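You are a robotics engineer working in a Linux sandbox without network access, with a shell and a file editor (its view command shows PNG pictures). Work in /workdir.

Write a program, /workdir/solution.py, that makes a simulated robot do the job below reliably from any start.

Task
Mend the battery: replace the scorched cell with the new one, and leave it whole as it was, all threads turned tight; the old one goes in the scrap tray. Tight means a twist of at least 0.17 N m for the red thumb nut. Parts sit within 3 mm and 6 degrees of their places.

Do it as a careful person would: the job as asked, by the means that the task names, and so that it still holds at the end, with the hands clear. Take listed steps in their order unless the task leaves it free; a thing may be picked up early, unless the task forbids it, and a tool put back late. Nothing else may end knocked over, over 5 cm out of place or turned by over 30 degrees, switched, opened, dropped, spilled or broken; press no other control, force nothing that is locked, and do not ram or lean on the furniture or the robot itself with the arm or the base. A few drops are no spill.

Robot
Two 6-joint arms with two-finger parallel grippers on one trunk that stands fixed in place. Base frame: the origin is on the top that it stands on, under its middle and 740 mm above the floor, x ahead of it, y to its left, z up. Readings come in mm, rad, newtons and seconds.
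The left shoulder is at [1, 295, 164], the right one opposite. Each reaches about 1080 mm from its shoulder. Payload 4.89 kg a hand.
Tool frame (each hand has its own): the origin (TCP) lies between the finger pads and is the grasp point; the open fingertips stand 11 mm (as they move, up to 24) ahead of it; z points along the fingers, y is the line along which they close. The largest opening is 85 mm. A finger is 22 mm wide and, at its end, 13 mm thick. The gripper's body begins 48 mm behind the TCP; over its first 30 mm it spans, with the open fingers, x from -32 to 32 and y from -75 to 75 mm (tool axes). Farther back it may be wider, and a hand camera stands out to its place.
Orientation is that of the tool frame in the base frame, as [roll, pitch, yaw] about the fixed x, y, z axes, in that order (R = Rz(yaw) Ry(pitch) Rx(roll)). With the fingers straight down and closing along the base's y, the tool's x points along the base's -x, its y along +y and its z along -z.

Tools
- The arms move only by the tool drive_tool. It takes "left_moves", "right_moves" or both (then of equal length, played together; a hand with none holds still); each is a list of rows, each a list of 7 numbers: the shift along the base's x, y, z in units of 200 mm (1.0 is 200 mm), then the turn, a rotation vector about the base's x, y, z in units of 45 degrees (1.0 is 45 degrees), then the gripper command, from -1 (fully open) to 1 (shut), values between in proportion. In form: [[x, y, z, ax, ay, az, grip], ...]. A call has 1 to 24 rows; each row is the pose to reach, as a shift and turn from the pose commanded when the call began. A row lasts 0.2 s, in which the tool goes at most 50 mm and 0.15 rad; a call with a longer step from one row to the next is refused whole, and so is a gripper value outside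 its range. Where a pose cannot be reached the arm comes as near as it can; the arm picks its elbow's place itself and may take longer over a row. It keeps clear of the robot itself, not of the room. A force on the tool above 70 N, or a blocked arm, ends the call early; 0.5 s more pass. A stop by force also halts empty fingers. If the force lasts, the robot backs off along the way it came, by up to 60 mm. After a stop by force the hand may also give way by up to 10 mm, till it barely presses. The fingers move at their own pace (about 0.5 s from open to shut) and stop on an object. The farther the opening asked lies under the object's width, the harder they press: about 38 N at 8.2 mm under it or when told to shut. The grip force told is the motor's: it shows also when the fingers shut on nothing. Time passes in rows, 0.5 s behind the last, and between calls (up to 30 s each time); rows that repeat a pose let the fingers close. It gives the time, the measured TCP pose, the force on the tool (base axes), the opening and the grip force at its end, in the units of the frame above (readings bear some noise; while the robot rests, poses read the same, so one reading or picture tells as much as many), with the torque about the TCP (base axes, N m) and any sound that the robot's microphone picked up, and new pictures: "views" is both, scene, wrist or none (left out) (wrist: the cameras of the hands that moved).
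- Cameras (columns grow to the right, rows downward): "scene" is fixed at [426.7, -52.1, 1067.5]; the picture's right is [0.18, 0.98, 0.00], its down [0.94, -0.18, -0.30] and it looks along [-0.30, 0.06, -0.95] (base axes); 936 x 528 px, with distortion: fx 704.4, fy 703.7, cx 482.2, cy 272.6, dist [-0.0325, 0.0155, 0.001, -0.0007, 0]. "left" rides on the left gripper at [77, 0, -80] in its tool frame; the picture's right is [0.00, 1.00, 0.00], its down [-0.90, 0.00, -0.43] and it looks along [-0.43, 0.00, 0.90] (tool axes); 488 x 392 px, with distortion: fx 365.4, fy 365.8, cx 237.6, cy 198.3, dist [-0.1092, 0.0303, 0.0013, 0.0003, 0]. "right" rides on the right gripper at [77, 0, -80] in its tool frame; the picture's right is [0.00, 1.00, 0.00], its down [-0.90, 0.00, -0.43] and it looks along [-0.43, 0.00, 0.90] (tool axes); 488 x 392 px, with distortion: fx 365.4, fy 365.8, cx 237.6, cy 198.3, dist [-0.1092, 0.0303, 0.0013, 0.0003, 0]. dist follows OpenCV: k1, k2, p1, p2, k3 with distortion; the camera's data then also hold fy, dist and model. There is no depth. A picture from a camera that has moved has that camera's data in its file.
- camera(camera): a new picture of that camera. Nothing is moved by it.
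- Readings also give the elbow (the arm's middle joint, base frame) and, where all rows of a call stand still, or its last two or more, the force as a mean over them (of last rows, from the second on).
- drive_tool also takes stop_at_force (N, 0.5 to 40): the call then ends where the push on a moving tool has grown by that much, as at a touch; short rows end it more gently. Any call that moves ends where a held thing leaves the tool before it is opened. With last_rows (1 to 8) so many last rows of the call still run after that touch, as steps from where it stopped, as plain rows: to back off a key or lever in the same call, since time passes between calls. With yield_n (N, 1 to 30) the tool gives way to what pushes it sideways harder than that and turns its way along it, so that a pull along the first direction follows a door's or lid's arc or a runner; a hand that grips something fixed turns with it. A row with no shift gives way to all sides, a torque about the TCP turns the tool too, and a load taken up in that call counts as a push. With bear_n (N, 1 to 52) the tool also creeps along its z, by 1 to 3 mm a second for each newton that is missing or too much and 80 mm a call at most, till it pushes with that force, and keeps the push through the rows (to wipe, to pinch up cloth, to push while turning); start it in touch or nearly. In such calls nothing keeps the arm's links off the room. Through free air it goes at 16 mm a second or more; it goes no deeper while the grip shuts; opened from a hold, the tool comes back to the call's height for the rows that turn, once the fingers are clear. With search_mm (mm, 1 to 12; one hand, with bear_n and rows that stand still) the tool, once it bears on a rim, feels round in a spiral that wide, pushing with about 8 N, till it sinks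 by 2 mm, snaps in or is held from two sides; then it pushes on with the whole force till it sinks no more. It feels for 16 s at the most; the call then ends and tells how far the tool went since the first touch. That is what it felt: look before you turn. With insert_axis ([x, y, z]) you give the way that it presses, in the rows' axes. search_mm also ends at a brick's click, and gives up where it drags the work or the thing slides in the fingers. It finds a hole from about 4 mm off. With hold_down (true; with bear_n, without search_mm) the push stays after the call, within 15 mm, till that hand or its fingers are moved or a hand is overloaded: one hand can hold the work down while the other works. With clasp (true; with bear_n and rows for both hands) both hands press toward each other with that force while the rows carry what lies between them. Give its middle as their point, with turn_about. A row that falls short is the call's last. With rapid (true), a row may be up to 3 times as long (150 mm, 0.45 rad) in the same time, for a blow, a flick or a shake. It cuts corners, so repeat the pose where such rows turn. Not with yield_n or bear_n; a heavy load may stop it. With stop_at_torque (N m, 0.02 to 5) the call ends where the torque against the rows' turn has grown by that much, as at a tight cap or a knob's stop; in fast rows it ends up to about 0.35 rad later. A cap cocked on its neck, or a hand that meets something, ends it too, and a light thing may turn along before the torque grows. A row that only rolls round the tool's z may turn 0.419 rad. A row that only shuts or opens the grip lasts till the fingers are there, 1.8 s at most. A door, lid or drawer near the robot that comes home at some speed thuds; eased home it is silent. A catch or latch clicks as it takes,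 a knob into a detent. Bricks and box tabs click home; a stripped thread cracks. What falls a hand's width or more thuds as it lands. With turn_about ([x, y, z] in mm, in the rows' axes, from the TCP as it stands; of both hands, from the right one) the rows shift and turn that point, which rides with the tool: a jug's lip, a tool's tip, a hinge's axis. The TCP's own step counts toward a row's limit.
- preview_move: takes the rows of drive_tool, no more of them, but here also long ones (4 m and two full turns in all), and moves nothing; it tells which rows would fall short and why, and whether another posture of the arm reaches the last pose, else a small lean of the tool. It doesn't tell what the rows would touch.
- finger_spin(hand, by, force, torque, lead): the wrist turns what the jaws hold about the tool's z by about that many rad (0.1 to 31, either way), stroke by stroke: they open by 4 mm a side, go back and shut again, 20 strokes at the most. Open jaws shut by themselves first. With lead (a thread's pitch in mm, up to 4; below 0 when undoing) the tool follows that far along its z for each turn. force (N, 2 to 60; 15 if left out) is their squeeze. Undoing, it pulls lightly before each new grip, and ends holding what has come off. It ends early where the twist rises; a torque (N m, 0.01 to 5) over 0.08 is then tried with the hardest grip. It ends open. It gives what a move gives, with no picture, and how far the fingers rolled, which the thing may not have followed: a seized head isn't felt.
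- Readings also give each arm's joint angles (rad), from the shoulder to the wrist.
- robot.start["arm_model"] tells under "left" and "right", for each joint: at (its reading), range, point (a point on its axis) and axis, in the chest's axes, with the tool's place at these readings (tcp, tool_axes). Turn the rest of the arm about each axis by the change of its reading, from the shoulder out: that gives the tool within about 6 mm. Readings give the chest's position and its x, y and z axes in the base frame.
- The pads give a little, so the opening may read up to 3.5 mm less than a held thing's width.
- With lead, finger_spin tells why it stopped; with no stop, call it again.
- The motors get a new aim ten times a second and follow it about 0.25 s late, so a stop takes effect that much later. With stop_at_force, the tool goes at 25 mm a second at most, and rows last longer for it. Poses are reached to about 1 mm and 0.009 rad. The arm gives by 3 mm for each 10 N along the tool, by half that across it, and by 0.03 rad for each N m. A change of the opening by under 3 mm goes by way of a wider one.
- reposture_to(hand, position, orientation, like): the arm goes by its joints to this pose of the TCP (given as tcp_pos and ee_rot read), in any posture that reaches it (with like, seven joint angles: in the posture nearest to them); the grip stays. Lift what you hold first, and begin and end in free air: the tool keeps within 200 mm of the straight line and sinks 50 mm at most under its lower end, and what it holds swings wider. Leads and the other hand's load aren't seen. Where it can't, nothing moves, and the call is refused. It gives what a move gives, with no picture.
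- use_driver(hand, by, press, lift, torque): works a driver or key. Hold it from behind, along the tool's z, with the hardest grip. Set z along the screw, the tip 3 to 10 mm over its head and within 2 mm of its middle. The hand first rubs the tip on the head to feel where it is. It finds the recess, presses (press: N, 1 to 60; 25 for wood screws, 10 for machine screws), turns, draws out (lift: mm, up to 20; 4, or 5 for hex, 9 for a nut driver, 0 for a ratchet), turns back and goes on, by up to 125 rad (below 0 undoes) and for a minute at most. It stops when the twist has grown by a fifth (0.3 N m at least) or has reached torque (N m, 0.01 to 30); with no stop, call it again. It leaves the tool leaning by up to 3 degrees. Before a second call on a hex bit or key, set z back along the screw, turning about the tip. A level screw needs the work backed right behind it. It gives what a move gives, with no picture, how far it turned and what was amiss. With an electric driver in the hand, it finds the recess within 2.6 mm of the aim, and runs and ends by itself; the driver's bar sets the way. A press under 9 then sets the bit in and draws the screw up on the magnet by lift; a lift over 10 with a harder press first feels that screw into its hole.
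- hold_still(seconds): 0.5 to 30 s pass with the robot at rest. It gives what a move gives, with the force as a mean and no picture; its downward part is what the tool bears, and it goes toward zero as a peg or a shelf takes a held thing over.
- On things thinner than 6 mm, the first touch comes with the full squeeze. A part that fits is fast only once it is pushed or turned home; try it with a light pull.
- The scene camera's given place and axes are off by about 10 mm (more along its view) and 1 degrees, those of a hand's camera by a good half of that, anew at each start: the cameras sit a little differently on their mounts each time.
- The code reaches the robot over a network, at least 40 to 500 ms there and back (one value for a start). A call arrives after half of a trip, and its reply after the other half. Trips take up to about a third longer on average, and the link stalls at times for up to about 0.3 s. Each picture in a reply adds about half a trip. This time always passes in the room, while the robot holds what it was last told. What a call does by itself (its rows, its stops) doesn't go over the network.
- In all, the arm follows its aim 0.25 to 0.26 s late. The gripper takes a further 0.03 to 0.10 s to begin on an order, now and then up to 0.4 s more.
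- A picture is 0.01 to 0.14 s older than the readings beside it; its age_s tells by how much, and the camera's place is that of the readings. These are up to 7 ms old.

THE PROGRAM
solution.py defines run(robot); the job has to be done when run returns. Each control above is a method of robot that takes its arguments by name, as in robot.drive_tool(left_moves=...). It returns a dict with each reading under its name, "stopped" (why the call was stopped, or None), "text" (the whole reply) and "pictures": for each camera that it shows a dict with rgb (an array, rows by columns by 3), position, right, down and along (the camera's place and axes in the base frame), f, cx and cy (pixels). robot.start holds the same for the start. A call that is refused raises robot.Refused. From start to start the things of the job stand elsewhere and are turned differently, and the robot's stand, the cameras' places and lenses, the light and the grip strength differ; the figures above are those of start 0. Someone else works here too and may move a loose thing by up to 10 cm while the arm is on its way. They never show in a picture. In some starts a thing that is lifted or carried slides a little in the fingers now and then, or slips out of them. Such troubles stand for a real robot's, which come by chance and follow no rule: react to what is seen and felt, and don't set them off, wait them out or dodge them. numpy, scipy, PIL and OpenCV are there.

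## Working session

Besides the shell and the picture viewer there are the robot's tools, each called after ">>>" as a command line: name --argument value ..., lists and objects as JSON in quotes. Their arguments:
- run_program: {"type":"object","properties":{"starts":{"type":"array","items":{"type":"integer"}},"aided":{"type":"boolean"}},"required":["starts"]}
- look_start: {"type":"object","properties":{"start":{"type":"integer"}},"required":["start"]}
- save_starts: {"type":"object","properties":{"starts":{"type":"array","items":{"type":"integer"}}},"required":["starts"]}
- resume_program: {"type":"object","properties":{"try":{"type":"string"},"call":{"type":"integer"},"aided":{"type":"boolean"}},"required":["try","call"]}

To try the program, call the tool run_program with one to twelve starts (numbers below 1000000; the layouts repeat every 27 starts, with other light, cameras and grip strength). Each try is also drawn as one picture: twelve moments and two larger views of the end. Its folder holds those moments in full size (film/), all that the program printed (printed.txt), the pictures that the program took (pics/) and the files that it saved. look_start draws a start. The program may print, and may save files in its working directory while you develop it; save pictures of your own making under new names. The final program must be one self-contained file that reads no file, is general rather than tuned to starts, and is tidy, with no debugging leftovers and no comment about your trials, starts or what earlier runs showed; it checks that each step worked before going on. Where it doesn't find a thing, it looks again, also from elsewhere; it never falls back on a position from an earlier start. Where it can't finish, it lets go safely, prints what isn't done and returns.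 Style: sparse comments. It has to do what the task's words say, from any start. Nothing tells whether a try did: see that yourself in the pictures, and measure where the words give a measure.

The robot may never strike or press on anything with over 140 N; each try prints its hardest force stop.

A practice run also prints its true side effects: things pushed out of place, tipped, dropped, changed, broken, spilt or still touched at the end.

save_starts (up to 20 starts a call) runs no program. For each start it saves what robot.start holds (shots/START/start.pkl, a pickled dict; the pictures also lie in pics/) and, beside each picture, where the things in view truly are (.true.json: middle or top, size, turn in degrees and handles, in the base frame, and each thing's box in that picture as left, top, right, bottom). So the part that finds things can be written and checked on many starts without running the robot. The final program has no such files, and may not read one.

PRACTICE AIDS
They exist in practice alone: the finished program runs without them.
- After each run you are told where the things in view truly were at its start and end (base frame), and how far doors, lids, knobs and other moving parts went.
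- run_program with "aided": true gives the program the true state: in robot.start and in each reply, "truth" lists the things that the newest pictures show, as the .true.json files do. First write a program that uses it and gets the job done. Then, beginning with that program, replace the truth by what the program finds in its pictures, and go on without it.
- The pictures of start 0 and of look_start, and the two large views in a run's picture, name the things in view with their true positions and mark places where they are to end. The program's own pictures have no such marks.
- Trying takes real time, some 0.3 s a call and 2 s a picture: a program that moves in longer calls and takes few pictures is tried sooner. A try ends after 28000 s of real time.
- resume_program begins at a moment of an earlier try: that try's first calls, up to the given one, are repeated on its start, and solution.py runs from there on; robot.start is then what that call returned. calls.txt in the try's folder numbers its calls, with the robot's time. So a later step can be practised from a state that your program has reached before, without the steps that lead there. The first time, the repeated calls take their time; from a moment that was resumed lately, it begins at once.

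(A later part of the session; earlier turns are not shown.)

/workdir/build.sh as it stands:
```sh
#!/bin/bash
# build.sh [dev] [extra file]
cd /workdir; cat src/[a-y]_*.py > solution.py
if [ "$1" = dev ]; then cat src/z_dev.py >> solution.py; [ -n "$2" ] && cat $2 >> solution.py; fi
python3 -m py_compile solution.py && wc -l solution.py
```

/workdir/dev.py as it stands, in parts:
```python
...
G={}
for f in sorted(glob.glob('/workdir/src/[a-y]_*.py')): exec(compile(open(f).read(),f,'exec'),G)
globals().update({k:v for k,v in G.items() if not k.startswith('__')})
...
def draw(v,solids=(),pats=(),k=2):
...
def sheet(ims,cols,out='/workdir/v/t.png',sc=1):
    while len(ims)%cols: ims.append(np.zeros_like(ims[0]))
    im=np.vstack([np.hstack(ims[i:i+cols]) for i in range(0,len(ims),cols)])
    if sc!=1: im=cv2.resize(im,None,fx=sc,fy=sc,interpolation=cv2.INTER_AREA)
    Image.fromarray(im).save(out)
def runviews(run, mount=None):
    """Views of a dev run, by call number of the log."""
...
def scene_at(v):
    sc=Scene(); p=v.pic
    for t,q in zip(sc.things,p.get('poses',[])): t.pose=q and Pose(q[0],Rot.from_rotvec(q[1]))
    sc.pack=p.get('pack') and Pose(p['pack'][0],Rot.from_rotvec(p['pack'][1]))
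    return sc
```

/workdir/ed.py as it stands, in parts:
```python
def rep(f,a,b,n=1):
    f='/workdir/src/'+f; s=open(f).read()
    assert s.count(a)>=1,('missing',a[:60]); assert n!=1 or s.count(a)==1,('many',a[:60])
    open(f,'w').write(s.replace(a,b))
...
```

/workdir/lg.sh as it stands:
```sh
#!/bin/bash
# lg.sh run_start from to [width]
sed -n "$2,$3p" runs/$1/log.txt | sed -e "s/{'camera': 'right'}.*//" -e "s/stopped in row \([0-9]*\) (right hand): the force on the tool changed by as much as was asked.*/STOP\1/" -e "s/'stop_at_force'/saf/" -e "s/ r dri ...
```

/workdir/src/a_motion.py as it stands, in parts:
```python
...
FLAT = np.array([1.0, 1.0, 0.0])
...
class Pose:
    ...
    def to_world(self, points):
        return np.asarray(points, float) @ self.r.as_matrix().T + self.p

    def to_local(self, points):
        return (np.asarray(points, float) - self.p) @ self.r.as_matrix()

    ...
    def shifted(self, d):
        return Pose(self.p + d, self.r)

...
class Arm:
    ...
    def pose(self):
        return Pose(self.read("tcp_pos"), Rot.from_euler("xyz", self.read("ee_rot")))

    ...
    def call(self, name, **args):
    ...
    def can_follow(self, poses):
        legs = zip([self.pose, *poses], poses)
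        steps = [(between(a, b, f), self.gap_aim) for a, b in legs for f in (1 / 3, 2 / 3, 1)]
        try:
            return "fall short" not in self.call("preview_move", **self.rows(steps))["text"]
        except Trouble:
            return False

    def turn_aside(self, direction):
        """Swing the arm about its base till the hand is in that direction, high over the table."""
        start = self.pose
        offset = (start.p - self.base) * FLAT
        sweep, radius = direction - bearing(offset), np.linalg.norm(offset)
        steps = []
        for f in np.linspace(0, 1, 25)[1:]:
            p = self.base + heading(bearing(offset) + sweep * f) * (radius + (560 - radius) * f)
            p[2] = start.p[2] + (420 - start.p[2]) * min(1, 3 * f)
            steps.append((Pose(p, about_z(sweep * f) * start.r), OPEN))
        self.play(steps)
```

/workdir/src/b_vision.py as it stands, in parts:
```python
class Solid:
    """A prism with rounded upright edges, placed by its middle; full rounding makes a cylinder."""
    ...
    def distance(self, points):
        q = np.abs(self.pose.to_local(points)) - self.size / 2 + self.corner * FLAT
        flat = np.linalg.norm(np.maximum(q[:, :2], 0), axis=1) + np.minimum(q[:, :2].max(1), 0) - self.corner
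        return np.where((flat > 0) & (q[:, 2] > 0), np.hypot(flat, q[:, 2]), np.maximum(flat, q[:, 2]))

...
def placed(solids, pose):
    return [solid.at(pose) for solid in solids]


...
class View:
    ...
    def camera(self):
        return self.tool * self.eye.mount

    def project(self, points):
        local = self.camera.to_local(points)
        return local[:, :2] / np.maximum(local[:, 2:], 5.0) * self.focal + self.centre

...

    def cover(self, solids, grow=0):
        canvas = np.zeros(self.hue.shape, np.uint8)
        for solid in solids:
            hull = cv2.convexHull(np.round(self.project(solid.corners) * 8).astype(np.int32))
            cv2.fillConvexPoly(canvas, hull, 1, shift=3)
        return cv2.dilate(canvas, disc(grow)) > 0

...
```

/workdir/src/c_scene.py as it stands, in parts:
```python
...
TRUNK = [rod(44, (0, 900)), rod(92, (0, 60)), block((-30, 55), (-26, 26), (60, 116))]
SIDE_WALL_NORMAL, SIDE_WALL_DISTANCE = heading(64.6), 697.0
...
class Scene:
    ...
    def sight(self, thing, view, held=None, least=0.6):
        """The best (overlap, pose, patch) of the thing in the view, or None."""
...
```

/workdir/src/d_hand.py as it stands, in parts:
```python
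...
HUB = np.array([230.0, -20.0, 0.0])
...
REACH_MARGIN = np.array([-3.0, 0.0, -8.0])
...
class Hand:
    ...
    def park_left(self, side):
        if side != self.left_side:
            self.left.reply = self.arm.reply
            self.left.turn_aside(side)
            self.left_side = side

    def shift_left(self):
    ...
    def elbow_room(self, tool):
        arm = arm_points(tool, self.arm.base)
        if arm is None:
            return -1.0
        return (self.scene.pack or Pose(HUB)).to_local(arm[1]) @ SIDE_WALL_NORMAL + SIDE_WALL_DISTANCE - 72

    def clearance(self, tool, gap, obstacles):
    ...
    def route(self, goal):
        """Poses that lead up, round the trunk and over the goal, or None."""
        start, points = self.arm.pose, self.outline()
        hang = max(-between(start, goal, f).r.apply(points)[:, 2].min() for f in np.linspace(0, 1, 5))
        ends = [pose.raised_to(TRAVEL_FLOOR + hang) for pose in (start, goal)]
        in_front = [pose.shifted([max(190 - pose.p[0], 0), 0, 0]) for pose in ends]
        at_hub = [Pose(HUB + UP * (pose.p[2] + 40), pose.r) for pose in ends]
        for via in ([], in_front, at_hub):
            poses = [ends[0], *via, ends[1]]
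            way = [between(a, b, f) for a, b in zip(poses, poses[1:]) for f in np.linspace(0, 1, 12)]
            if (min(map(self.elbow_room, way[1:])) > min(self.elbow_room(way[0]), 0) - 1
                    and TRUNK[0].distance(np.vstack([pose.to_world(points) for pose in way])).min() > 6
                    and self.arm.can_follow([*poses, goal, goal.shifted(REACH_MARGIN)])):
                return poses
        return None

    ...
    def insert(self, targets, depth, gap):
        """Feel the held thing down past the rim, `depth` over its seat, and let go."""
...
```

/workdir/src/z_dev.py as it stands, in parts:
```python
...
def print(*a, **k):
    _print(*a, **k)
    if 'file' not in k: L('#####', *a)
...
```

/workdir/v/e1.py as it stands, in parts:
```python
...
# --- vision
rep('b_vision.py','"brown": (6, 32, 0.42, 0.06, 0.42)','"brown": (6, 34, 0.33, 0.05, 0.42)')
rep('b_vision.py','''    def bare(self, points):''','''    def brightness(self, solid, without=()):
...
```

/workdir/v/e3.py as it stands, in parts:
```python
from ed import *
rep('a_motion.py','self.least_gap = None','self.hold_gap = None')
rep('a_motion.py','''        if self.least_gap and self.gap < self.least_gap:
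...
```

```bash
cd /workdir; cat ed.py dev.py; cat > v/e4.py <<'EOF'
import sys; sys.path.insert(0,'/workdir')
from ed import *
rep('d_hand', '''            self.left.turn_aside(side)
''', '''            self.left.turn_aside(side)
            self.arm.reply = self.left.reply
''')
rep('d_hand', '''        return (self.scene.pack or Pose(HUB)).to_local(arm[1]) @ SIDE_WALL_NORMAL + SIDE_WALL_DISTANCE - 72
''', '''        anchor = self.scene.pack or self.scene.lid.pose or Pose(HUB)
        return (arm[1] - anchor.p) @ SIDE_WALL_NORMAL + SIDE_WALL_DISTANCE - 72
''')
rep('d_hand', '''            if (min(map(self.elbow_room, way[1:])) > min(self.elbow_room(way[0]), 0) - 1
                    and TRUNK[0].distance(np.vstack([pose.to_world(points) for pose in way])).min() > 6
                    and self.arm.can_follow([*poses, goal, goal.shifted(REACH_MARGIN)])):
''', '''            room = [min(self.elbow_room(pose), TRUNK[0].distance(pose.to_world(points)).min() - 6) for pose in way]
            if min(room) > min(room[0], 0) - 1 and self.arm.can_follow([*poses, goal, goal.shifted(REACH_MARGIN)]):
''')
rep('b_vision', '''        for solid in solids:
            hull = cv2.convexHull(np.round(self.project(solid.corners) * 8).astype(np.int32))
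            cv2.fillConvexPoly(canvas, hull, 1, shift=3)
''', '''        for points in map(self.in_front, solids):
            if len(points):
                hull = cv2.convexHull(np.round(self.project(points) * 8).astype(np.int32))
                cv2.fillConvexPoly(canvas, hull, 1, shift=3)
''')
rep('b_vision', '''    def cover(self, solids, grow=0):
''', '''    def in_front(self, solid):
        """The corners of that part of the solid which lies in front of the camera."""
        points = solid.corners
        depth = self.camera.to_local(points)[:, 2] - 10
        i, j = np.nonzero((depth[:, None] > 0) & (depth < 0))
        cuts = points[i] + (points[j] - points[i]) * (depth[i] / (depth[i] - depth[j]))[:, None]
        return np.vstack([points[depth > 0], cuts])

    def cover(self, solids, grow=0):
''')
EOF
python3 v/e4.py; ./build.sh dev
```

```text
def rep(f,a,b,n=1):
    f='/workdir/src/'+f; s=open(f).read()
    assert s.count(a)>=1,('missing',a[:60]); assert n!=1 or s.count(a)==1,('many',a[:60])
    open(f,'w').write(s.replace(a,b))
def between(f,a,b,new):
    """replace from start of a up to (not including) b"""
    f='/workdir/src/'+f; s=open(f).read(); i=s.index(a); j=s.index(b,i+1)
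    open(f,'w').write(s[:i]+new+s[j:])
import pickle, numpy as np, cv2, time, glob
from PIL import Image
np.set_printoptions(linewidth=200,suppress=True,precision=2)
G={}
for f in sorted(glob.glob('/workdir/src/[a-y]_*.py')): exec(compile(open(f).read(),f,'exec'),G)
globals().update({k:v for k,v in G.items() if not k.startswith('__')})
def views(s,run='013'):
    out,T=pickle.load(open(f'/workdir/runs/{run}_start{s}/data.pkl','rb')); eye=None; V={}
    for p in out:
        if p['cam']!='right': continue
        tool=Pose(p['tcp'],Rot.from_euler('xyz',p['rot'])); eye=eye or Eye(p,tool)
        v=View(eye,p,tool,p['gap']); v.pic=p; V[p['tag']]=v
    return eye,V,T
def draw(v,solids=(),pats=(),k=2):
    im=cv2.cvtColor(np.dstack([(v.hue+20*(v.saturation-.5))%360,v.saturation,v.value]),cv2.COLOR_HSV2RGB); im=np.clip(im*255*1.3,0,255).astype(np.uint8)
    im[~v.open]=im[~v.open]//2+np.uint8([0,0,50])
    im=cv2.resize(im,None,fx=k,fy=k,interpolation=cv2.INTER_LINEAR)
    for s in solids:
        h=cv2.convexHull(np.round(((v.project(s.corners)+0.5)*k-0.5)*8).astype(np.int32)); cv2.polylines(im,[h],True,(0,255,255),1,cv2.LINE_AA,3)
    for p in pats:
        for x,y in p.edge: cv2.circle(im,(int((x+.5)*k),int((y+.5)*k)),1,(255,255,0),-1)
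    return im
def sheet(ims,cols,out='/workdir/v/t.png',sc=1):
    while len(ims)%cols: ims.append(np.zeros_like(ims[0]))
    im=np.vstack([np.hstack(ims[i:i+cols]) for i in range(0,len(ims),cols)])
    if sc!=1: im=cv2.resize(im,None,fx=sc,fy=sc,interpolation=cv2.INTER_AREA)
    Image.fromarray(im).save(out)
def runviews(run, mount=None):
    """Views of a dev run, by call number of the log."""
    meta=pickle.load(open(f'/workdir/runs/{run}/meta.pkl','rb')); fs=[f for f in sorted(glob.glob(f'/workdir/runs/{run}/pics/*_right.png'),key=lambda f:int(f.split('/')[-1].split('_')[0])) if '/000_' not in f]
    eye=None; V={}
    for p,f in zip(meta,fs[-len(meta):]):
        p['rgb']=np.array(Image.open(f).convert('RGB')); tool=Pose(p['tcp'],Rot.from_euler('xyz',p['rot'])); eye=eye or Eye(p,tool)
        v=View(eye,p,tool,p['gap']); v.pic=p; v.file=f; V[p['n']]=v
    if 'mount' in meta[-1]: eye.mount=Pose(meta[-1]['mount'][0],Rot.from_rotvec(meta[-1]['mount'][1]))
    return eye,V
def scene_at(v):
    sc=Scene(); p=v.pic
    for t,q in zip(sc.things,p.get('poses',[])): t.pose=q and Pose(q[0],Rot.from_rotvec(q[1]))
    sc.pack=p.get('pack') and Pose(p['pack'][0],Rot.from_rotvec(p['pack'][1]))
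    return sc
1562 solution.pyTraceback (most recent call last):
  File "/workdir/v/e4.py", line 3, in <module>
    rep('d_hand', '''            self.left.turn_aside(side)
    ~~~^^^^^^^^^^^^^^^^^^^^^^^^^^^^^^^^^^^^^^^^^^^^^^^^^^^^
    ''', '''            self.left.turn_aside(side)
    ^^^^^^^^^^^^^^^^^^^^^^^^^^^^^^^^^^^^^^^^^^^^^^
                self.arm.reply = self.left.reply
                ^^^^^^^^^^^^^^^^^^^^^^^^^^^^^^^^
    ''')
    ^^^^
  File "/workdir/ed.py", line 2, in rep
    f='/workdir/src/'+f; s=open(f).read()
                           ~~~~^^^
FileNotFoundError: [Errno 2] No such file or directory: '/workdir/src/d_hand'
```

```bash
cd /workdir; sed -i "s/rep('d_hand'/rep('d_hand.py'/; s/rep('b_vision'/rep('b_vision.py'/" v/e4.py; python3 v/e4.py && ./build.sh dev
cat > v/t_lid.py <<'EOF'
import sys; sys.path.insert(0,'/workdir')
from dev import *
ims=[]
for run,n in (('019_start19',251),('019_start0',377),('019_start18',384)):
    eye,V=runviews(run); v=V[n]; sc=scene_at(v)
    t=time.time(); s=sc.sight(sc.lid,v); print(run,s and (s[0],s[1].p,s[1].yaw),time.time()-t)
    ims.append(draw(v,placed(sc.lid.solids,s[1])+[Solid(np.array([44.,44,200]),22,Pose([0,0,100]))][:0],[s[2]],k=1)); ims[-1][~s[2].visible]//=2
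sheet(ims,3)
EOF
python3 v/t_lid.py
```

```text
1572 solution.py
019_start19 (np.float64(0.9682691556666406), array([131.12, -79.39,  83.5 ]), np.float64(179.76678376700585)) 0.18310070037841797
019_start0 (np.float64(0.9924602837481947), array([130.  , -79.28,  80.9 ]), np.float64(0.2514015732062376)) 0.1710367202758789
019_start18 (np.float64(0.9841623170606898), array([130.14,  20.09,  81.  ]), np.float64(-0.27950939541558545)) 0.20004963874816895
```

```bash
cd /workdir; cat > v/e5.py <<'EOF'
import sys; sys.path.insert(0,'/workdir')
from ed import *
rep('d_hand.py', '''            self.left.reply = self.arm.reply
            self.left.turn_aside(side)
            self.arm.reply = self.left.reply
''', '''            self.left.turn_aside(side)
''')
rep('a_motion.py', '''        start = self.pose
        offset = (start.p - self.base) * FLAT
''', '''        self.call("hold_still", seconds=0.5)
        start = self.pose
        offset = (start.p - self.base) * FLAT
''')
EOF
python3 v/e5.py && ./build.sh dev
```

```text
1571 solution.py
```

>>> run_program --starts '[10,25,14,16,17,21,22,23,26,6]' --aided true

```text
start 10: the program ran to its end; ended at 1074 s after 442 calls; force stops 0; side effects: none; picture: runs/020_start10/film.png
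truly, at the start (base frame, mm): new cell middle [195.0, 140.0, 33.0], turned -24.0 degrees; orange pack lid middle [80.0, -130.0, 91.0], turned 90.0 degrees; red thumb nut middle [80.0, -170.0, 92.0], turned 90.0 degrees; red thumb nut middle [80.0, -90.0, 92.0], turned 90.0 degrees; scrap tray top [70.0, 137.0, 4.0], turned 108.0 degrees
truly, at the end (base frame, mm): green cell middle [103.0, -179.0, 45.0], turned 89.0 degrees; green cell middle [104.0, -155.0, 45.0], turned 91.0 degrees; green cell middle [104.0, -131.0, 45.0], turned 89.0 degrees; green cell middle [104.0, -106.0, 45.0], turned 89.0 degrees; new cell middle [104.0, -83.0, 45.0], turned -65.0 degrees; orange pack lid middle [80.0, -129.0, 91.0], turned 89.0 degrees; red thumb nut middle [79.0, -170.0, 92.0], turned 36.0 degrees; red thumb nut middle [80.0, -90.0, 92.0], turned 114.0 degrees; scorched cell middle [70.0, 136.0, 37.0], turned 130.0 degrees; scrap tray top [70.0, 137.0, 4.0], turned 108.0 degrees; cell holder middle [80.0, -130.0, 54.0], turned 89.0 degrees; scrap tray middle [70.0, 137.0, 15.0], turned 108.0 degrees
Done: find the pack.
Done: get the new cell ready.
Done: take the first nut off.
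Done: take the second nut off.
Done: take the lid off.
Done: find the scorched cell.
Done: put the scorched cell in the scrap tray.
Done: put the new cell in.
Done: put the lid on.
The nut holds 0.31 N m.
Done: screw the first nut tight.
The nut holds 0.27 N m.
Done: screw the second nut tight.
The nut holds 0.24 N m.
Done: check the first nut again.
Done: withdraw the hand.

start 25: the program ran to its end; ended at 937 s after 410 calls; force stops 0; side effects: none; picture: runs/020_start25/film.png
truly, at the start (base frame, mm): green cell middle [104.0, -178.0, 45.0], turned 90.0 degrees; green cell middle [104.0, -154.0, 45.0], turned 90.0 degrees; green cell middle [104.0, -130.0, 45.0], turned 90.0 degrees; green cell middle [104.0, -106.0, 45.0], turned 90.0 degrees; new cell middle [-21.0, -182.0, 33.0], turned -67.0 degrees; green cell middle [56.0, -106.0, 45.0], turned 90.0 degrees; green cell middle [56.0, -82.0, 45.0], turned 90.0 degrees; orange pack lid middle [80.0, -130.0, 91.0], turned 90.0 degrees; red thumb nut middle [80.0, -170.0, 92.0], turned 90.0 degrees; red thumb nut middle [80.0, -90.0, 92.0], turned 90.0 degrees; scorched cell middle [104.0, -82.0, 45.0], turned 90.0 degrees; scrap tray top [87.0, 142.0, 4.0], turned 78.0 degrees
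truly, at the end (base frame, mm): green cell middle [104.0, -178.0, 45.0], turned 89.0 degrees; green cell middle [104.0, -154.0, 45.0], turned 89.0 degrees; green cell middle [105.0, -130.0, 45.0], turned 89.0 degrees; green cell middle [105.0, -105.0, 45.0], turned 94.0 degrees; new cell middle [105.0, -81.0, 45.0], turned -93.0 degrees; green cell middle [56.0, -105.0, 45.0], turned 90.0 degrees; green cell middle [57.0, -81.0, 45.0], turned 91.0 degrees; orange pack lid middle [80.0, -129.0, 91.0], turned 90.0 degrees; red thumb nut middle [80.0, -169.0, 92.0], turned 64.0 degrees; red thumb nut middle [81.0, -89.0, 92.0], turned 73.0 degrees; scorched cell middle [86.0, 143.0, 37.0], turned 130.0 degrees; scrap tray top [87.0, 142.0, 4.0], turned 78.0 degrees; cell holder middle [80.0, -129.0, 54.0], turned 89.0 degrees; scrap tray middle [87.0, 142.0, 15.0], turned 78.0 degrees
Done: find the pack.
Done: get the new cell ready.
Done: take the first nut off.
Done: take the second nut off.
Done: take the lid off.
Done: find the scorched cell.
Done: put the scorched cell in the scrap tray.
Done: put the new cell in.
Done: put the lid on.
The nut holds 0.24 N m.
Done: screw the first nut tight.
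The nut holds 0.30 N m.
Done: screw the second nut tight.
The nut holds 0.23 N m.
Done: check the first nut again.
Done: withdraw the hand.

start 14: the program ran to its end; ended at 1076 s after 447 calls; force stops 0; side effects: none; picture: runs/020_start14/film.png
truly, at the start (base frame, mm): green cell middle [154.0, -78.0, 45.0], turned 90.0 degrees; green cell middle [154.0, -54.0, 45.0], turned 90.0 degrees; green cell middle [154.0, -30.0, 45.0], turned 90.0 degrees; green cell middle [154.0, -6.0, 45.0], turned 90.0 degrees; green cell middle [106.0, -78.0, 45.0], turned 90.0 degrees; orange pack lid middle [130.0, -30.0, 91.0], turned 90.0 degrees; red thumb nut middle [130.0, -70.0, 92.0], turned 90.0 degrees; red thumb nut middle [130.0, 10.0, 92.0], turned 90.0 degrees; scorched cell middle [154.0, 18.0, 45.0], turned 90.0 degrees; scrap tray top [25.0, 192.0, 4.0], turned 80.0 degrees
truly, at the end (base frame, mm): green cell middle [154.0, -79.0, 45.0], turned 90.0 degrees; green cell middle [154.0, -55.0, 45.0], turned 90.0 degrees; green cell middle [155.0, -30.0, 45.0], turned 89.0 degrees; green cell middle [155.0, -6.0, 45.0], turned 89.0 degrees; new cell middle [155.0, 18.0, 45.0], turned 18.0 degrees; green cell middle [105.0, -78.0, 45.0], turned 88.0 degrees; orange pack lid middle [130.0, -30.0, 91.0], turned 89.0 degrees; red thumb nut middle [130.0, -70.0, 92.0], turned 59.0 degrees; red thumb nut middle [131.0, 10.0, 92.0], turned 129.0 degrees; cell holder middle [130.0, -30.0, 54.0], turned 89.0 degrees
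Done: find the pack.
Done: get the new cell ready.
Done: take the first nut off.
Done: take the second nut off.
Done: take the lid off.
Done: find the scorched cell.
Done: put the scorched cell in the scrap tray.
Done: put the new cell in.
Done: put the lid on.
The nut holds 0.24 N m.
Done: screw the first nut tight.
The nut holds 0.23 N m.
Done: screw the second nut tight.
The nut holds 0.22 N m.
Done: check the first nut again.
Done: withdraw the hand.

start 16: the program ran to its end; ended at 1000 s after 402 calls; force stops 0; side effects: none; picture: runs/020_start16/film.png
truly, at the start (base frame, mm): green cell middle [154.0, -128.0, 45.0], turned 90.0 degrees; green cell middle [154.0, -104.0, 45.0], turned 90.0 degrees; green cell middle [154.0, -80.0, 45.0], turned 90.0 degrees; green cell middle [154.0, -56.0, 45.0], turned 90.0 degrees; new cell middle [120.0, 57.0, 33.0], turned 157.0 degrees; green cell middle [106.0, -56.0, 45.0], turned 90.0 degrees; green cell middle [106.0, -32.0, 45.0], turned 90.0 degrees; orange pack lid middle [130.0, -80.0, 91.0], turned 90.0 degrees; red thumb nut middle [130.0, -120.0, 92.0], turned 90.0 degrees; red thumb nut middle [130.0, -40.0, 92.0], turned 90.0 degrees; scorched cell middle [154.0, -32.0, 45.0], turned 90.0 degrees; scrap tray top [49.0, 181.0, 4.0], turned 115.0 degrees
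truly, at the end (base frame, mm): green cell middle [153.0, -128.0, 45.0], turned 90.0 degrees; green cell middle [154.0, -104.0, 45.0], turned 89.0 degrees; green cell middle [154.0, -80.0, 45.0], turned 89.0 degrees; green cell middle [154.0, -56.0, 45.0], turned 90.0 degrees; new cell middle [155.0, -32.0, 45.0], turned 117.0 degrees; orange pack lid middle [130.0, -79.0, 91.0], turned 88.0 degrees; red thumb nut middle [129.0, -120.0, 92.0], turned 56.0 degrees; red thumb nut middle [131.0, -40.0, 92.0], turned 120.0 degrees; cell holder middle [130.0, -80.0, 54.0], turned 89.0 degrees; scrap tray middle [49.0, 181.0, 15.0], turned 115.0 degrees
Done: find the pack.
Done: get the new cell ready.
Done: take the first nut off.
Done: take the second nut off.
Done: take the lid off.
Done: find the scorched cell.
Done: put the scorched cell in the scrap tray.
Done: put the new cell in.
Done: put the lid on.
The nut holds 0.24 N m.
Done: screw the first nut tight.
The nut holds 0.28 N m.
Done: screw the second nut tight.
The nut holds 0.24 N m.
Done: check the first nut again.
Done: withdraw the hand.

start 17: the program ran to its end; ended at 974 s after 408 calls; force stops 0; side effects: none; picture: runs/020_start17/film.png
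truly, at the start (base frame, mm): green cell middle [154.0, -128.0, 45.0], turned 90.0 degrees; green cell middle [154.0, -104.0, 45.0], turned 90.0 degrees; green cell middle [154.0, -80.0, 45.0], turned 90.0 degrees; green cell middle [154.0, -56.0, 45.0], turned 90.0 degrees; new cell middle [225.0, 165.0, 33.0], turned -100.0 degrees; green cell middle [106.0, -32.0, 45.0], turned 90.0 degrees; orange pack lid middle [130.0, -80.0, 91.0], turned 90.0 degrees; red thumb nut middle [130.0, -120.0, 92.0], turned 90.0 degrees; red thumb nut middle [130.0, -40.0, 92.0], turned 90.0 degrees; scorched cell middle [154.0, -32.0, 45.0], turned 90.0 degrees
truly, at the end (base frame, mm): green cell middle [153.0, -129.0, 45.0], turned 91.0 degrees; green cell middle [154.0, -105.0, 45.0], turned 90.0 degrees; green cell middle [154.0, -81.0, 45.0], turned 89.0 degrees; green cell middle [155.0, -57.0, 45.0], turned 89.0 degrees; new cell middle [155.0, -32.0, 45.0], turned -142.0 degrees; green cell middle [106.0, -32.0, 45.0], turned 89.0 degrees; orange pack lid middle [130.0, -80.0, 91.0], turned 89.0 degrees; red thumb nut middle [129.0, -120.0, 92.0], turned 52.0 degrees; red thumb nut middle [131.0, -40.0, 92.0], turned 123.0 degrees; scorched cell middle [108.0, 145.0, 37.0], turned 131.0 degrees; scrap tray top [108.0, 145.0, 4.0], turned 69.0 degrees; cell holder middle [130.0, -80.0, 54.0], turned 89.0 degrees; scrap tray middle [108.0, 145.0, 15.0], turned 69.0 degrees
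Done: find the pack.
Done: get the new cell ready.
Done: take the first nut off.
Done: take the second nut off.
Done: take the lid off.
Done: find the scorched cell.
Done: put the scorched cell in the scrap tray.
Done: put the new cell in.
Done: put the lid on.
The nut holds 0.24 N m.
Done: screw the first nut tight.
The nut holds 0.29 N m.
Done: screw the second nut tight.
The nut holds 0.23 N m.
Done: check the first nut again.
Done: withdraw the hand.

start 21: the program ran to its end; ended at 923 s after 411 calls; force stops 0; side effects: none; picture: runs/020_start21/film.png
truly, at the start (base frame, mm): green cell middle [154.0, -28.0, 45.0], turned 90.0 degrees; green cell middle [154.0, -4.0, 45.0], turned 90.0 degrees; green cell middle [154.0, 20.0, 45.0], turned 90.0 degrees; green cell middle [154.0, 44.0, 45.0], turned 90.0 degrees; new cell middle [283.0, -51.0, 33.0], turned 93.0 degrees; green cell middle [106.0, -28.0, 45.0], turned 90.0 degrees; orange pack lid middle [130.0, 20.0, 91.0], turned 90.0 degrees; red thumb nut middle [130.0, -20.0, 92.0], turned 90.0 degrees; red thumb nut middle [130.0, 60.0, 92.0], turned 90.0 degrees; scorched cell middle [154.0, 68.0, 45.0], turned 90.0 degrees; scrap tray top [69.0, 222.0, 4.0], turned 65.0 degrees; green sample tube middle [245.0, 563.0, 42.0], turned 90.0 degrees; purple sample tube middle [245.0, 619.0, 42.0], turned 90.0 degrees; red sample tube middle [245.0, 675.0, 42.0], turned 90.0 degrees; blue sample tube middle [245.0, 731.0, 42.0], turned 90.0 degrees
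truly, at the end (base frame, mm): green cell middle [153.0, -29.0, 45.0], turned 90.0 degrees; green cell middle [153.0, -5.0, 45.0], turned 91.0 degrees; green cell middle [154.0, 19.0, 45.0], turned 90.0 degrees; green cell middle [154.0, 43.0, 45.0], turned 89.0 degrees; new cell middle [155.0, 67.0, 45.0], turned 22.0 degrees; green cell middle [105.0, -28.0, 45.0], turned 88.0 degrees; orange pack lid middle [130.0, 20.0, 91.0], turned 89.0 degrees; red thumb nut middle [129.0, -20.0, 92.0], turned 31.0 degrees; red thumb nut middle [131.0, 60.0, 92.0], turned 69.0 degrees; scorched cell middle [68.0, 220.0, 37.0], turned 130.0 degrees; scrap tray top [69.0, 222.0, 4.0], turned 65.0 degrees; cell holder middle [130.0, 20.0, 54.0], turned 89.0 degrees
Done: find the pack.
Done: get the new cell ready.
Done: take the first nut off.
Done: take the second nut off.
Done: take the lid off.
Done: find the scorched cell.
Done: put the scorched cell in the scrap tray.
Done: put the new cell in.
Done: put the lid on.
The nut holds 0.24 N m.
Done: screw the first nut tight.
The nut holds 0.28 N m.
Done: screw the second nut tight.
The nut holds 0.23 N m.
Done: check the first nut again.
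Done: withdraw the hand.

start 22: the program ran to its end; ended at 991 s after 412 calls; force stops 0; side effects: none; picture: runs/020_start22/film.png
truly, at the start (base frame, mm): green cell middle [154.0, -128.0, 45.0], turned 90.0 degrees; green cell middle [154.0, -104.0, 45.0], turned 90.0 degrees; green cell middle [154.0, -80.0, 45.0], turned 90.0 degrees; green cell middle [154.0, -56.0, 45.0], turned 90.0 degrees; new cell middle [286.0, 88.0, 33.0], turned -164.0 degrees; orange pack lid middle [130.0, -80.0, 91.0], turned 90.0 degrees; red thumb nut middle [130.0, -120.0, 92.0], turned 90.0 degrees; red thumb nut middle [130.0, -40.0, 92.0], turned 90.0 degrees; scorched cell middle [154.0, -32.0, 45.0], turned 90.0 degrees; scrap tray top [45.0, 163.0, 4.0], turned 60.0 degrees
truly, at the end (base frame, mm): green cell middle [153.0, -129.0, 45.0], turned 89.0 degrees; green cell middle [154.0, -105.0, 45.0], turned 90.0 degrees; green cell middle [154.0, -81.0, 45.0], turned 89.0 degrees; green cell middle [155.0, -56.0, 45.0], turned 90.0 degrees; new cell middle [155.0, -32.0, 45.0], turned 156.0 degrees; orange pack lid middle [130.0, -80.0, 91.0], turned 89.0 degrees; red thumb nut middle [129.0, -120.0, 92.0], turned 12.0 degrees; red thumb nut middle [131.0, -40.0, 92.0], turned 132.0 degrees; scorched cell middle [45.0, 160.0, 37.0], turned 129.0 degrees; scrap tray top [45.0, 163.0, 4.0], turned 60.0 degrees; cell holder middle [130.0, -80.0, 54.0], turned 89.0 degrees; scrap tray middle [45.0, 163.0, 15.0], turned 60.0 degrees
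Done: find the pack.
Done: get the new cell ready.
Done: take the first nut off.
Done: take the second nut off.
Done: take the lid off.
Done: find the scorched cell.
Done: put the scorched cell in the scrap tray.
Done: put the new cell in.
Trouble: the held thing has slipped.
Done: put the lid on.
The nut holds 0.27 N m.
Done: screw the first nut tight.
The nut holds 0.23 N m.
Done: screw the second nut tight.
The nut holds 0.33 N m.
Done: check the first nut again.
Done: withdraw the hand.

start 23: the program ran to its end; ended at 951 s after 417 calls; force stops 0; side effects: none; picture: runs/020_start23/film.png
truly, at the start (base frame, mm): green cell middle [104.0, -178.0, 45.0], turned 90.0 degrees; green cell middle [104.0, -154.0, 45.0], turned 90.0 degrees; green cell middle [104.0, -130.0, 45.0], turned 90.0 degrees; green cell middle [104.0, -106.0, 45.0], turned 90.0 degrees; new cell middle [224.0, 31.0, 33.0], turned -26.0 degrees; green cell middle [56.0, -106.0, 45.0], turned 90.0 degrees; green cell middle [56.0, -82.0, 45.0], turned 90.0 degrees; orange pack lid middle [80.0, -130.0, 91.0], turned 90.0 degrees; red thumb nut middle [80.0, -170.0, 92.0], turned 90.0 degrees; red thumb nut middle [80.0, -90.0, 92.0], turned 90.0 degrees; scorched cell middle [104.0, -82.0, 45.0], turned 90.0 degrees; scrap tray top [66.0, 147.0, 4.0], turned 102.0 degrees
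truly, at the end (base frame, mm): green cell middle [103.0, -179.0, 45.0], turned 91.0 degrees; green cell middle [104.0, -155.0, 45.0], turned 90.0 degrees; green cell middle [104.0, -131.0, 45.0], turned 90.0 degrees; green cell middle [104.0, -107.0, 45.0], turned 90.0 degrees; new cell middle [105.0, -83.0, 45.0], turned -67.0 degrees; green cell middle [56.0, -106.0, 45.0], turned 90.0 degrees; green cell middle [56.0, -82.0, 45.0], turned 90.0 degrees; orange pack lid middle [80.0, -130.0, 91.0], turned 89.0 degrees; red thumb nut middle [79.0, -170.0, 92.0], turned 62.0 degrees; red thumb nut middle [81.0, -90.0, 92.0], turned 94.0 degrees; scorched cell middle [67.0, 147.0, 37.0], turned 130.0 degrees; cell holder middle [80.0, -130.0, 54.0], turned 89.0 degrees; scrap tray middle [66.0, 147.0, 15.0], turned 102.0 degrees
Done: find the pack.
Done: get the new cell ready.
Done: take the first nut off.
Done: take the second nut off.
Done: take the lid off.
Done: find the scorched cell.
Done: put the scorched cell in the scrap tray.
Done: put the new cell in.
Done: put the lid on.
The nut holds 0.24 N m.
Done: screw the first nut tight.
The nut holds 0.22 N m.
Done: screw the second nut tight.
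The nut holds 0.27 N m.
Done: check the first nut again.
Done: withdraw the hand.

start 26: the program ran to its end; ended at 893 s after 423 calls; force stops 0; side effects: none; picture: runs/020_start26/film.png
truly, at the start (base frame, mm): new cell middle [205.0, -8.0, 33.0], turned -149.0 degrees; orange pack lid middle [80.0, -130.0, 91.0], turned 90.0 degrees; red thumb nut middle [80.0, -170.0, 92.0], turned 90.0 degrees; red thumb nut middle [80.0, -90.0, 92.0], turned 90.0 degrees; scrap tray top [22.0, 144.0, 4.0], turned 104.0 degrees
truly, at the end (base frame, mm): green cell middle [104.0, -178.0, 45.0], turned 91.0 degrees; green cell middle [104.0, -154.0, 45.0], turned 89.0 degrees; green cell middle [105.0, -130.0, 45.0], turned 88.0 degrees; green cell middle [105.0, -106.0, 45.0], turned 89.0 degrees; new cell middle [105.0, -81.0, 45.0], turned 169.0 degrees; orange pack lid middle [80.0, -129.0, 91.0], turned 89.0 degrees; red thumb nut middle [80.0, -170.0, 92.0], turned 153.0 degrees; red thumb nut middle [81.0, -90.0, 92.0], turned 155.0 degrees; scorched cell middle [42.0, 148.0, 37.0], turned 130.0 degrees; scrap tray top [22.0, 144.0, 4.0], turned 104.0 degrees; cell holder middle [80.0, -130.0, 54.0], turned 89.0 degrees; scrap tray middle [22.0, 144.0, 15.0], turned 104.0 degrees
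Done: find the pack.
Done: get the new cell ready.
Done: take the first nut off.
Done: take the second nut off.
Done: take the lid off.
Done: find the scorched cell.
Done: put the scorched cell in the scrap tray.
Done: put the new cell in.
Done: put the lid on.
The nut holds 0.28 N m.
Done: screw the first nut tight.
The nut holds 0.23 N m.
Done: screw the second nut tight.
The nut holds 0.24 N m.
Done: check the first nut again.
Done: withdraw the hand.

start 6: the program ran to its end; ended at 758 s after 366 calls; force stops 0; side effects: none; picture: runs/020_start6/film.png
truly, at the start (base frame, mm): green cell middle [154.0, -28.0, 45.0], turned 90.0 degrees; green cell middle [154.0, -4.0, 45.0], turned 90.0 degrees; green cell middle [154.0, 20.0, 45.0], turned 90.0 degrees; green cell middle [154.0, 44.0, 45.0], turned 90.0 degrees; new cell middle [173.0, 284.0, 33.0], turned 153.0 degrees; orange pack lid middle [130.0, 20.0, 91.0], turned 90.0 degrees; red thumb nut middle [130.0, -20.0, 92.0], turned 90.0 degrees; red thumb nut middle [130.0, 60.0, 92.0], turned 90.0 degrees; scorched cell middle [154.0, 68.0, 45.0], turned 90.0 degrees; scrap tray top [11.0, 225.0, 4.0], turned 104.0 degrees; green sample tube middle [245.0, 563.0, 42.0], turned 90.0 degrees; purple sample tube middle [245.0, 619.0, 42.0], turned 90.0 degrees; red sample tube middle [245.0, 675.0, 42.0], turned 90.0 degrees
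truly, at the end (base frame, mm): green cell middle [155.0, -28.0, 45.0], turned 90.0 degrees; green cell middle [154.0, -4.0, 45.0], turned 91.0 degrees; green cell middle [154.0, 20.0, 45.0], turned 91.0 degrees; green cell middle [153.0, 44.0, 45.0], turned 91.0 degrees; new cell middle [245.0, 125.0, 33.0], turned 153.0 degrees; green cell middle [107.0, -29.0, 45.0], turned 91.0 degrees; green cell middle [106.0, -5.0, 45.0], turned 91.0 degrees; green cell middle [106.0, 19.0, 45.0], turned 91.0 degrees; green cell middle [105.0, 43.0, 45.0], turned 91.0 degrees; green cell middle [105.0, 68.0, 45.0], turned 91.0 degrees; orange pack lid middle [265.0, 20.0, 14.0], turned 90.0 degrees; red thumb nut middle [151.0, -120.0, 8.0], turned 27.0 degrees; red thumb nut middle [201.0, -120.0, 8.0], turned 59.0 degrees; scorched cell middle [69.0, 149.0, 9.0], turned 89.0 degrees; scrap tray top [10.0, 226.0, 4.0], turned 104.0 degrees; cell holder middle [130.0, 20.0, 54.0], turned 91.0 degrees
Done: find the pack.
Done: get the new cell ready.
Done: take the first nut off.
Done: take the second nut off.
Done: take the lid off.
Done: find the scorched cell.
Trouble: the held thing has slipped.
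Trouble: the scorched cell is out of reach.
Trouble: the scorched cell is out of reach.
Trouble: the scorched cell is out of reach.
Trouble: the scorched cell is out of reach.
Trouble: the scorched cell is out of reach.
Trouble: the scorched cell is out of reach.
Trouble: the scorched cell is out of reach.
Trouble: the scorched cell is out of reach.
Stopped, as the step failed again and again. Not done: put the scorched cell in the scrap tray; put the new cell in; put the lid on; screw the first nut tight; screw the second nut tight; check the first nut again; withdraw the hand.
```

View /workdir/runs/020_start6/film.png

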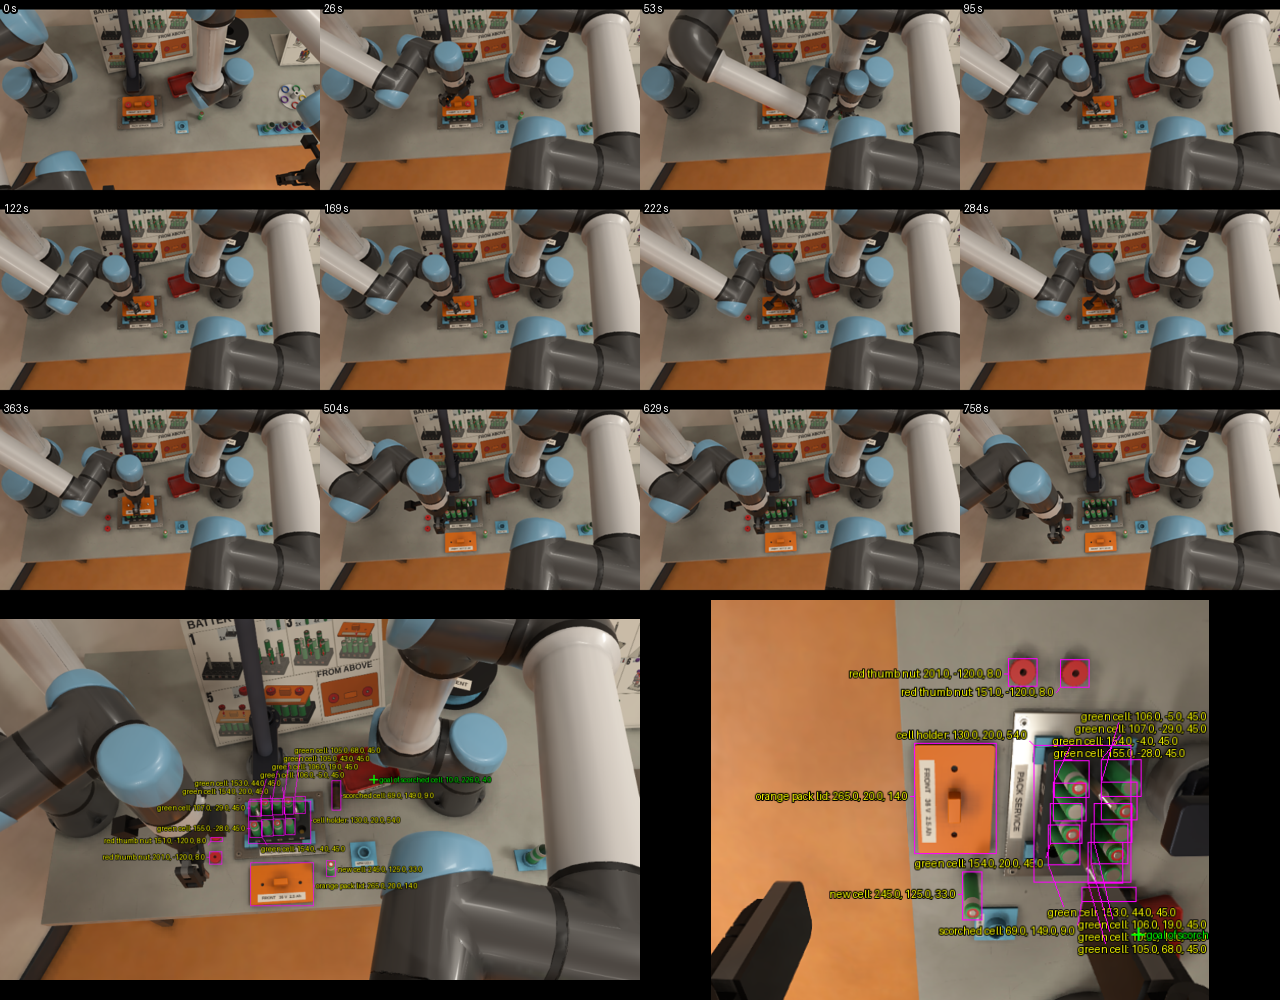

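```bash
cd /workdir; n=$(grep -n "has slipped" runs/020_start6/log.txt | cut -d: -f1);  ./lg.sh 020_start6 $((n-14)) $((n+50)) 200
```

```text
 406.8 160 r camer 
 406.8 > sight (scrap tray, (0.99, [10.4 224.8 15. ]  yaw -166))
 406.8 > locate (scrap tray, True, [10.7 224.7 15. ]  yaw -166, TRUE, [([11.0, 225.0, 4.0], 104.0, None), ([11.0, 225.0, 15.0], 104.0, 0)])
 409.6 162 [156.5 70.5 142.3] yaw -130 lean 0.3 gap 27.3 F [0.6 0.1 0.8] Tz -0.01 
 411.7 163 {saf: 5.0} [156.6 71. 108.6] yaw -130 lean 0.1 gap 27.3 F [0.5 0. -1. ] Tz -0.01 
 414.1 164 {saf: 4.5} [156.5 71.9 83.1] yaw -130 lean 0.2 gap 27.3 F [0. 0.4 -0.4] Tz -0.03 
 415.0 165 [157.3 70.9 81.3] yaw -130 lean 0.2 gap 27.3 F [0. -0.1 0.1] Tz 0.01 
 415.8 166 [156.5 71.1 82. ] yaw -130 lean 0.4 gap 27.3 F [-0.5 0.2 -0.4] Tz 0.00 
 416.9 167 [156.6 71.1 82.3] yaw -130 lean 0.4 gap 18.4 F [-0.3 -0.5 -0.1] Tz 0.03 
 418.5 168 {saf: 8.0} [156.2 70.6 84.7] yaw -130 lean 0.3 gap 18.4 F [-0.3 -0.4 -0.3] Tz 0.02 
 420.1 169 r hold_ {seconds: 1.0} [156.2 70.6 84.7] yaw -130 lean 0.3 gap 18.4 F [-0.2 -0.1 -0.2] Tz -0.01 
 422.4 170 {saf: 4.5} [156. 70.5 105.4] yaw -130 lean 0.3 gap 18.4 F [0.6 -0.1 -0.9] Tz -0.02 
 424.3 172 [155.7 70.3 188.3] yaw -130 lean 0.4 gap 18.4 F [0.2 0.2 -1.1] Tz 0.02 
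 426.7 173 [15.5 224. 187.8] yaw -91 lean 0.7 gap 0.0 F [0.1 -0.4 0.3] Tz 0.04 stopped in row 8 (right hand): the held thing left the tool; the commanded pose is now the measured one heard: thud
 426.7 ##### Trouble: the held thing has slipped.
 427.6 174 [15.5 224. 187.8] yaw -91 lean 0.6 gap 0.0 F [0.4 0.1 -0.6] Tz -0.01 
 430.6 176 [229.2 -21.5 200.1] yaw -45 lean 0.2 gap 85.2 F [0.5 1.3 -0.2] Tz 0.01 
 433.8 178 [11.4 226.5 199.8] yaw -60 lean 0.5 gap 85.2 F [0.2 0.8 -0.2] Tz 0.00 
 433.8 179 r camer 
 433.8 > sight (scrap tray, (0.97, [10.2 224.8 15. ]  yaw -166))
 438.7 181 [10.3 223.9 200.1] yaw -180 lean 0.3 gap 85.2 F [0. 0.2 -0.5] Tz 0.01 
 438.7 182 r camer 
 438.7 > sight (scrap tray, (0.97, [9.7 225.4 15. ]  yaw -166))
 438.7 > locate (scrap tray, True, [10. 225. 15.]  yaw -166, TRUE, [([10.0, 226.0, 4.0], 104.0, None), ([10.0, 226.0, 15.0], 104.0, 0)])
 443.9 184 [128.3 94.9 158.8] yaw -31 lean 0.3 gap 85.2 F [-0.1 0.6 -0.2] Tz 0.01 
 445.6 185 [155. 68.6 149. ] yaw -0 lean 0.3 gap 85.2 F [0.1 -0.5 -0.3] Tz -0.01 
 445.6 186 r camer 
 445.6 > socket_holds (scorched cell, np.False_)
 448.5 188 [15.2 223.4 165.2] yaw -0 lean 0.2 gap 85.2 F [-0.8 0.8 0.1] Tz 0.01 
 448.5 189 r camer 
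 448.5 > sight (scorched cell, (0.93, [68. 148.8 9. ] z[-1. 0.02 0. ] yaw -160))
 451.0 191 [67.9 149.1 144.9] yaw -30 lean 0.5 gap 85.2 F [0.5 0. 1.2] Tz -0.01 
 451.0 192 r camer 
 451.0 > sight (scorched cell, (0.95, [68.6 149.3 9. ] z[-1. 0.03 0. ] yaw -162))
 451.0 > locate (scorched cell, True, [68.1 149.1 9. ] z[-1. 0.02 0. ] yaw -160, TRUE, [([69.0, 149.0, 9.0], 89.0, 90)])
 455.8 194 [229.9 -19.8 249.6] yaw -90 lean 0.5 gap 85.2 F [0.3 -0.2 -0.1] Tz -0.01 
 456.9 195 l hold_ {seconds: 0.5} [495.7 772.2 419.3] yaw -147 lean 0.4 gap 85.1 F [0.6 0.2 0. ] Tz -0.03 
 462.4 196 l drive [549.5 148.3 420.1] yaw -215 lean 0.4 gap 85.1 F [0.4 0.1 0.1] Tz 0.00 
 462.4 ##### Trouble: the scorched cell is out of reach.
 464.9 198 [229.9 -20.2 200.3] yaw -45 lean 0.2 gap 85.2 F [0.8 0. -0.7] Tz 0.01 
 466.0 199 l hold_ {seconds: 0.5} [549.6 148.7 420.2] yaw -214 lean 0.3 gap 85.1 F [-0.6 0.6 0.1] Tz 0.00 
 471.6 200 l drive [495.3 772.4 420.3] yaw -146 lean 0.3 gap 85.1 F [0.5 -0.1 -0.2] Tz -0.02 
 474.8 202 [10.1 224.9 200.2] yaw -30 lean 0.1 gap 85.2 F [-0.2 -0.1 -0.6] Tz 0.00 
 474.8 203 r camer 
 474.8 > sight (scrap tray, (0.99, [10.7 225.2 15. ]  yaw -166))
 479.6 205 [11.4 225.9 200.1] yaw -150 lean 0.1 gap 85.2 F [-0.7 0.4 0.1] Tz -0.03 
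 479.6 206 r camer 
 479.6 > sight (scrap tray, (0.99, [9.9 225.7 15. ]  yaw -166))
 479.6 > locate (scrap tray, True, [10.3 225.4 15. ]  yaw -166, TRUE, [([10.0, 226.0, 4.0], 104.0, None), ([10.0, 226.0, 15.0], 104.0, 0)])
 484.9 208 [150.5 70.7 150. ] yaw -3 lean 0.2 gap 85.2 F [-0.8 -0.4 0.2] Tz 0.00 
 485.8 209 [154.2 67.5 149.8] yaw -0 lean 0.2 gap 85.2 F [0.7 0.8 0.8] Tz -0.01 
 485.8 210 r camer 
 485.8 > socket_holds (scorched cell, np.False_)
 488.0 212 [68.2 149. 144.8] yaw -0 lean 0.3 gap 85.2 F [-0.4 0.5 -0.4] Tz 0.00 
 488.0 213 r camer 
 488.0 > sight (scorched cell, (0.91, [69.3 148.9 9. ] z[-1. 0.02 0. ] yaw -157))
 493.0 215 [68.8 149.4 145.5] yaw -120 lean 0.3 gap 85.2 F [1. 0. -0.1] Tz -0.03 
 493.0 216 r camer 
 493.0 > sight (scorched cell, (0.95, [68.6 149.5 9. ] z[-1. 0.02 0. ] yaw -161))
 493.0 > locate (scorched cell, True, [68.9 149.2 9. ] z[-1. 0.02 0. ] yaw -160, TRUE, [([69.0, 149.0, 9.0], 89.0, 90)])
 497.2 218 [230.4 -21. 250.1] yaw -90 lean 0.3 gap 85.2 F [-0.4 -0.1 0.7] Tz 0.02 
 498.4 219 l hold_ {seconds: 0.5} [495.5 772.1 420.7] yaw -147 lean 0.3 gap 85.1 F [-0.4 -0.5 -0.3] Tz 0.02 
 503.9 220 l drive [550.2 147.7 419.6] yaw -214 lean 0.5 gap 85.1 F [0. 0.7 -0.3] Tz 0.00 
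 503.9 ##### Trouble: the scorched cell is out of reach.
 506.4 222 [230.5 -18.9 199.6] yaw -45 lean 0.2 gap 85.2 F [0.1 -0.2 0.4] Tz -0.03 
```

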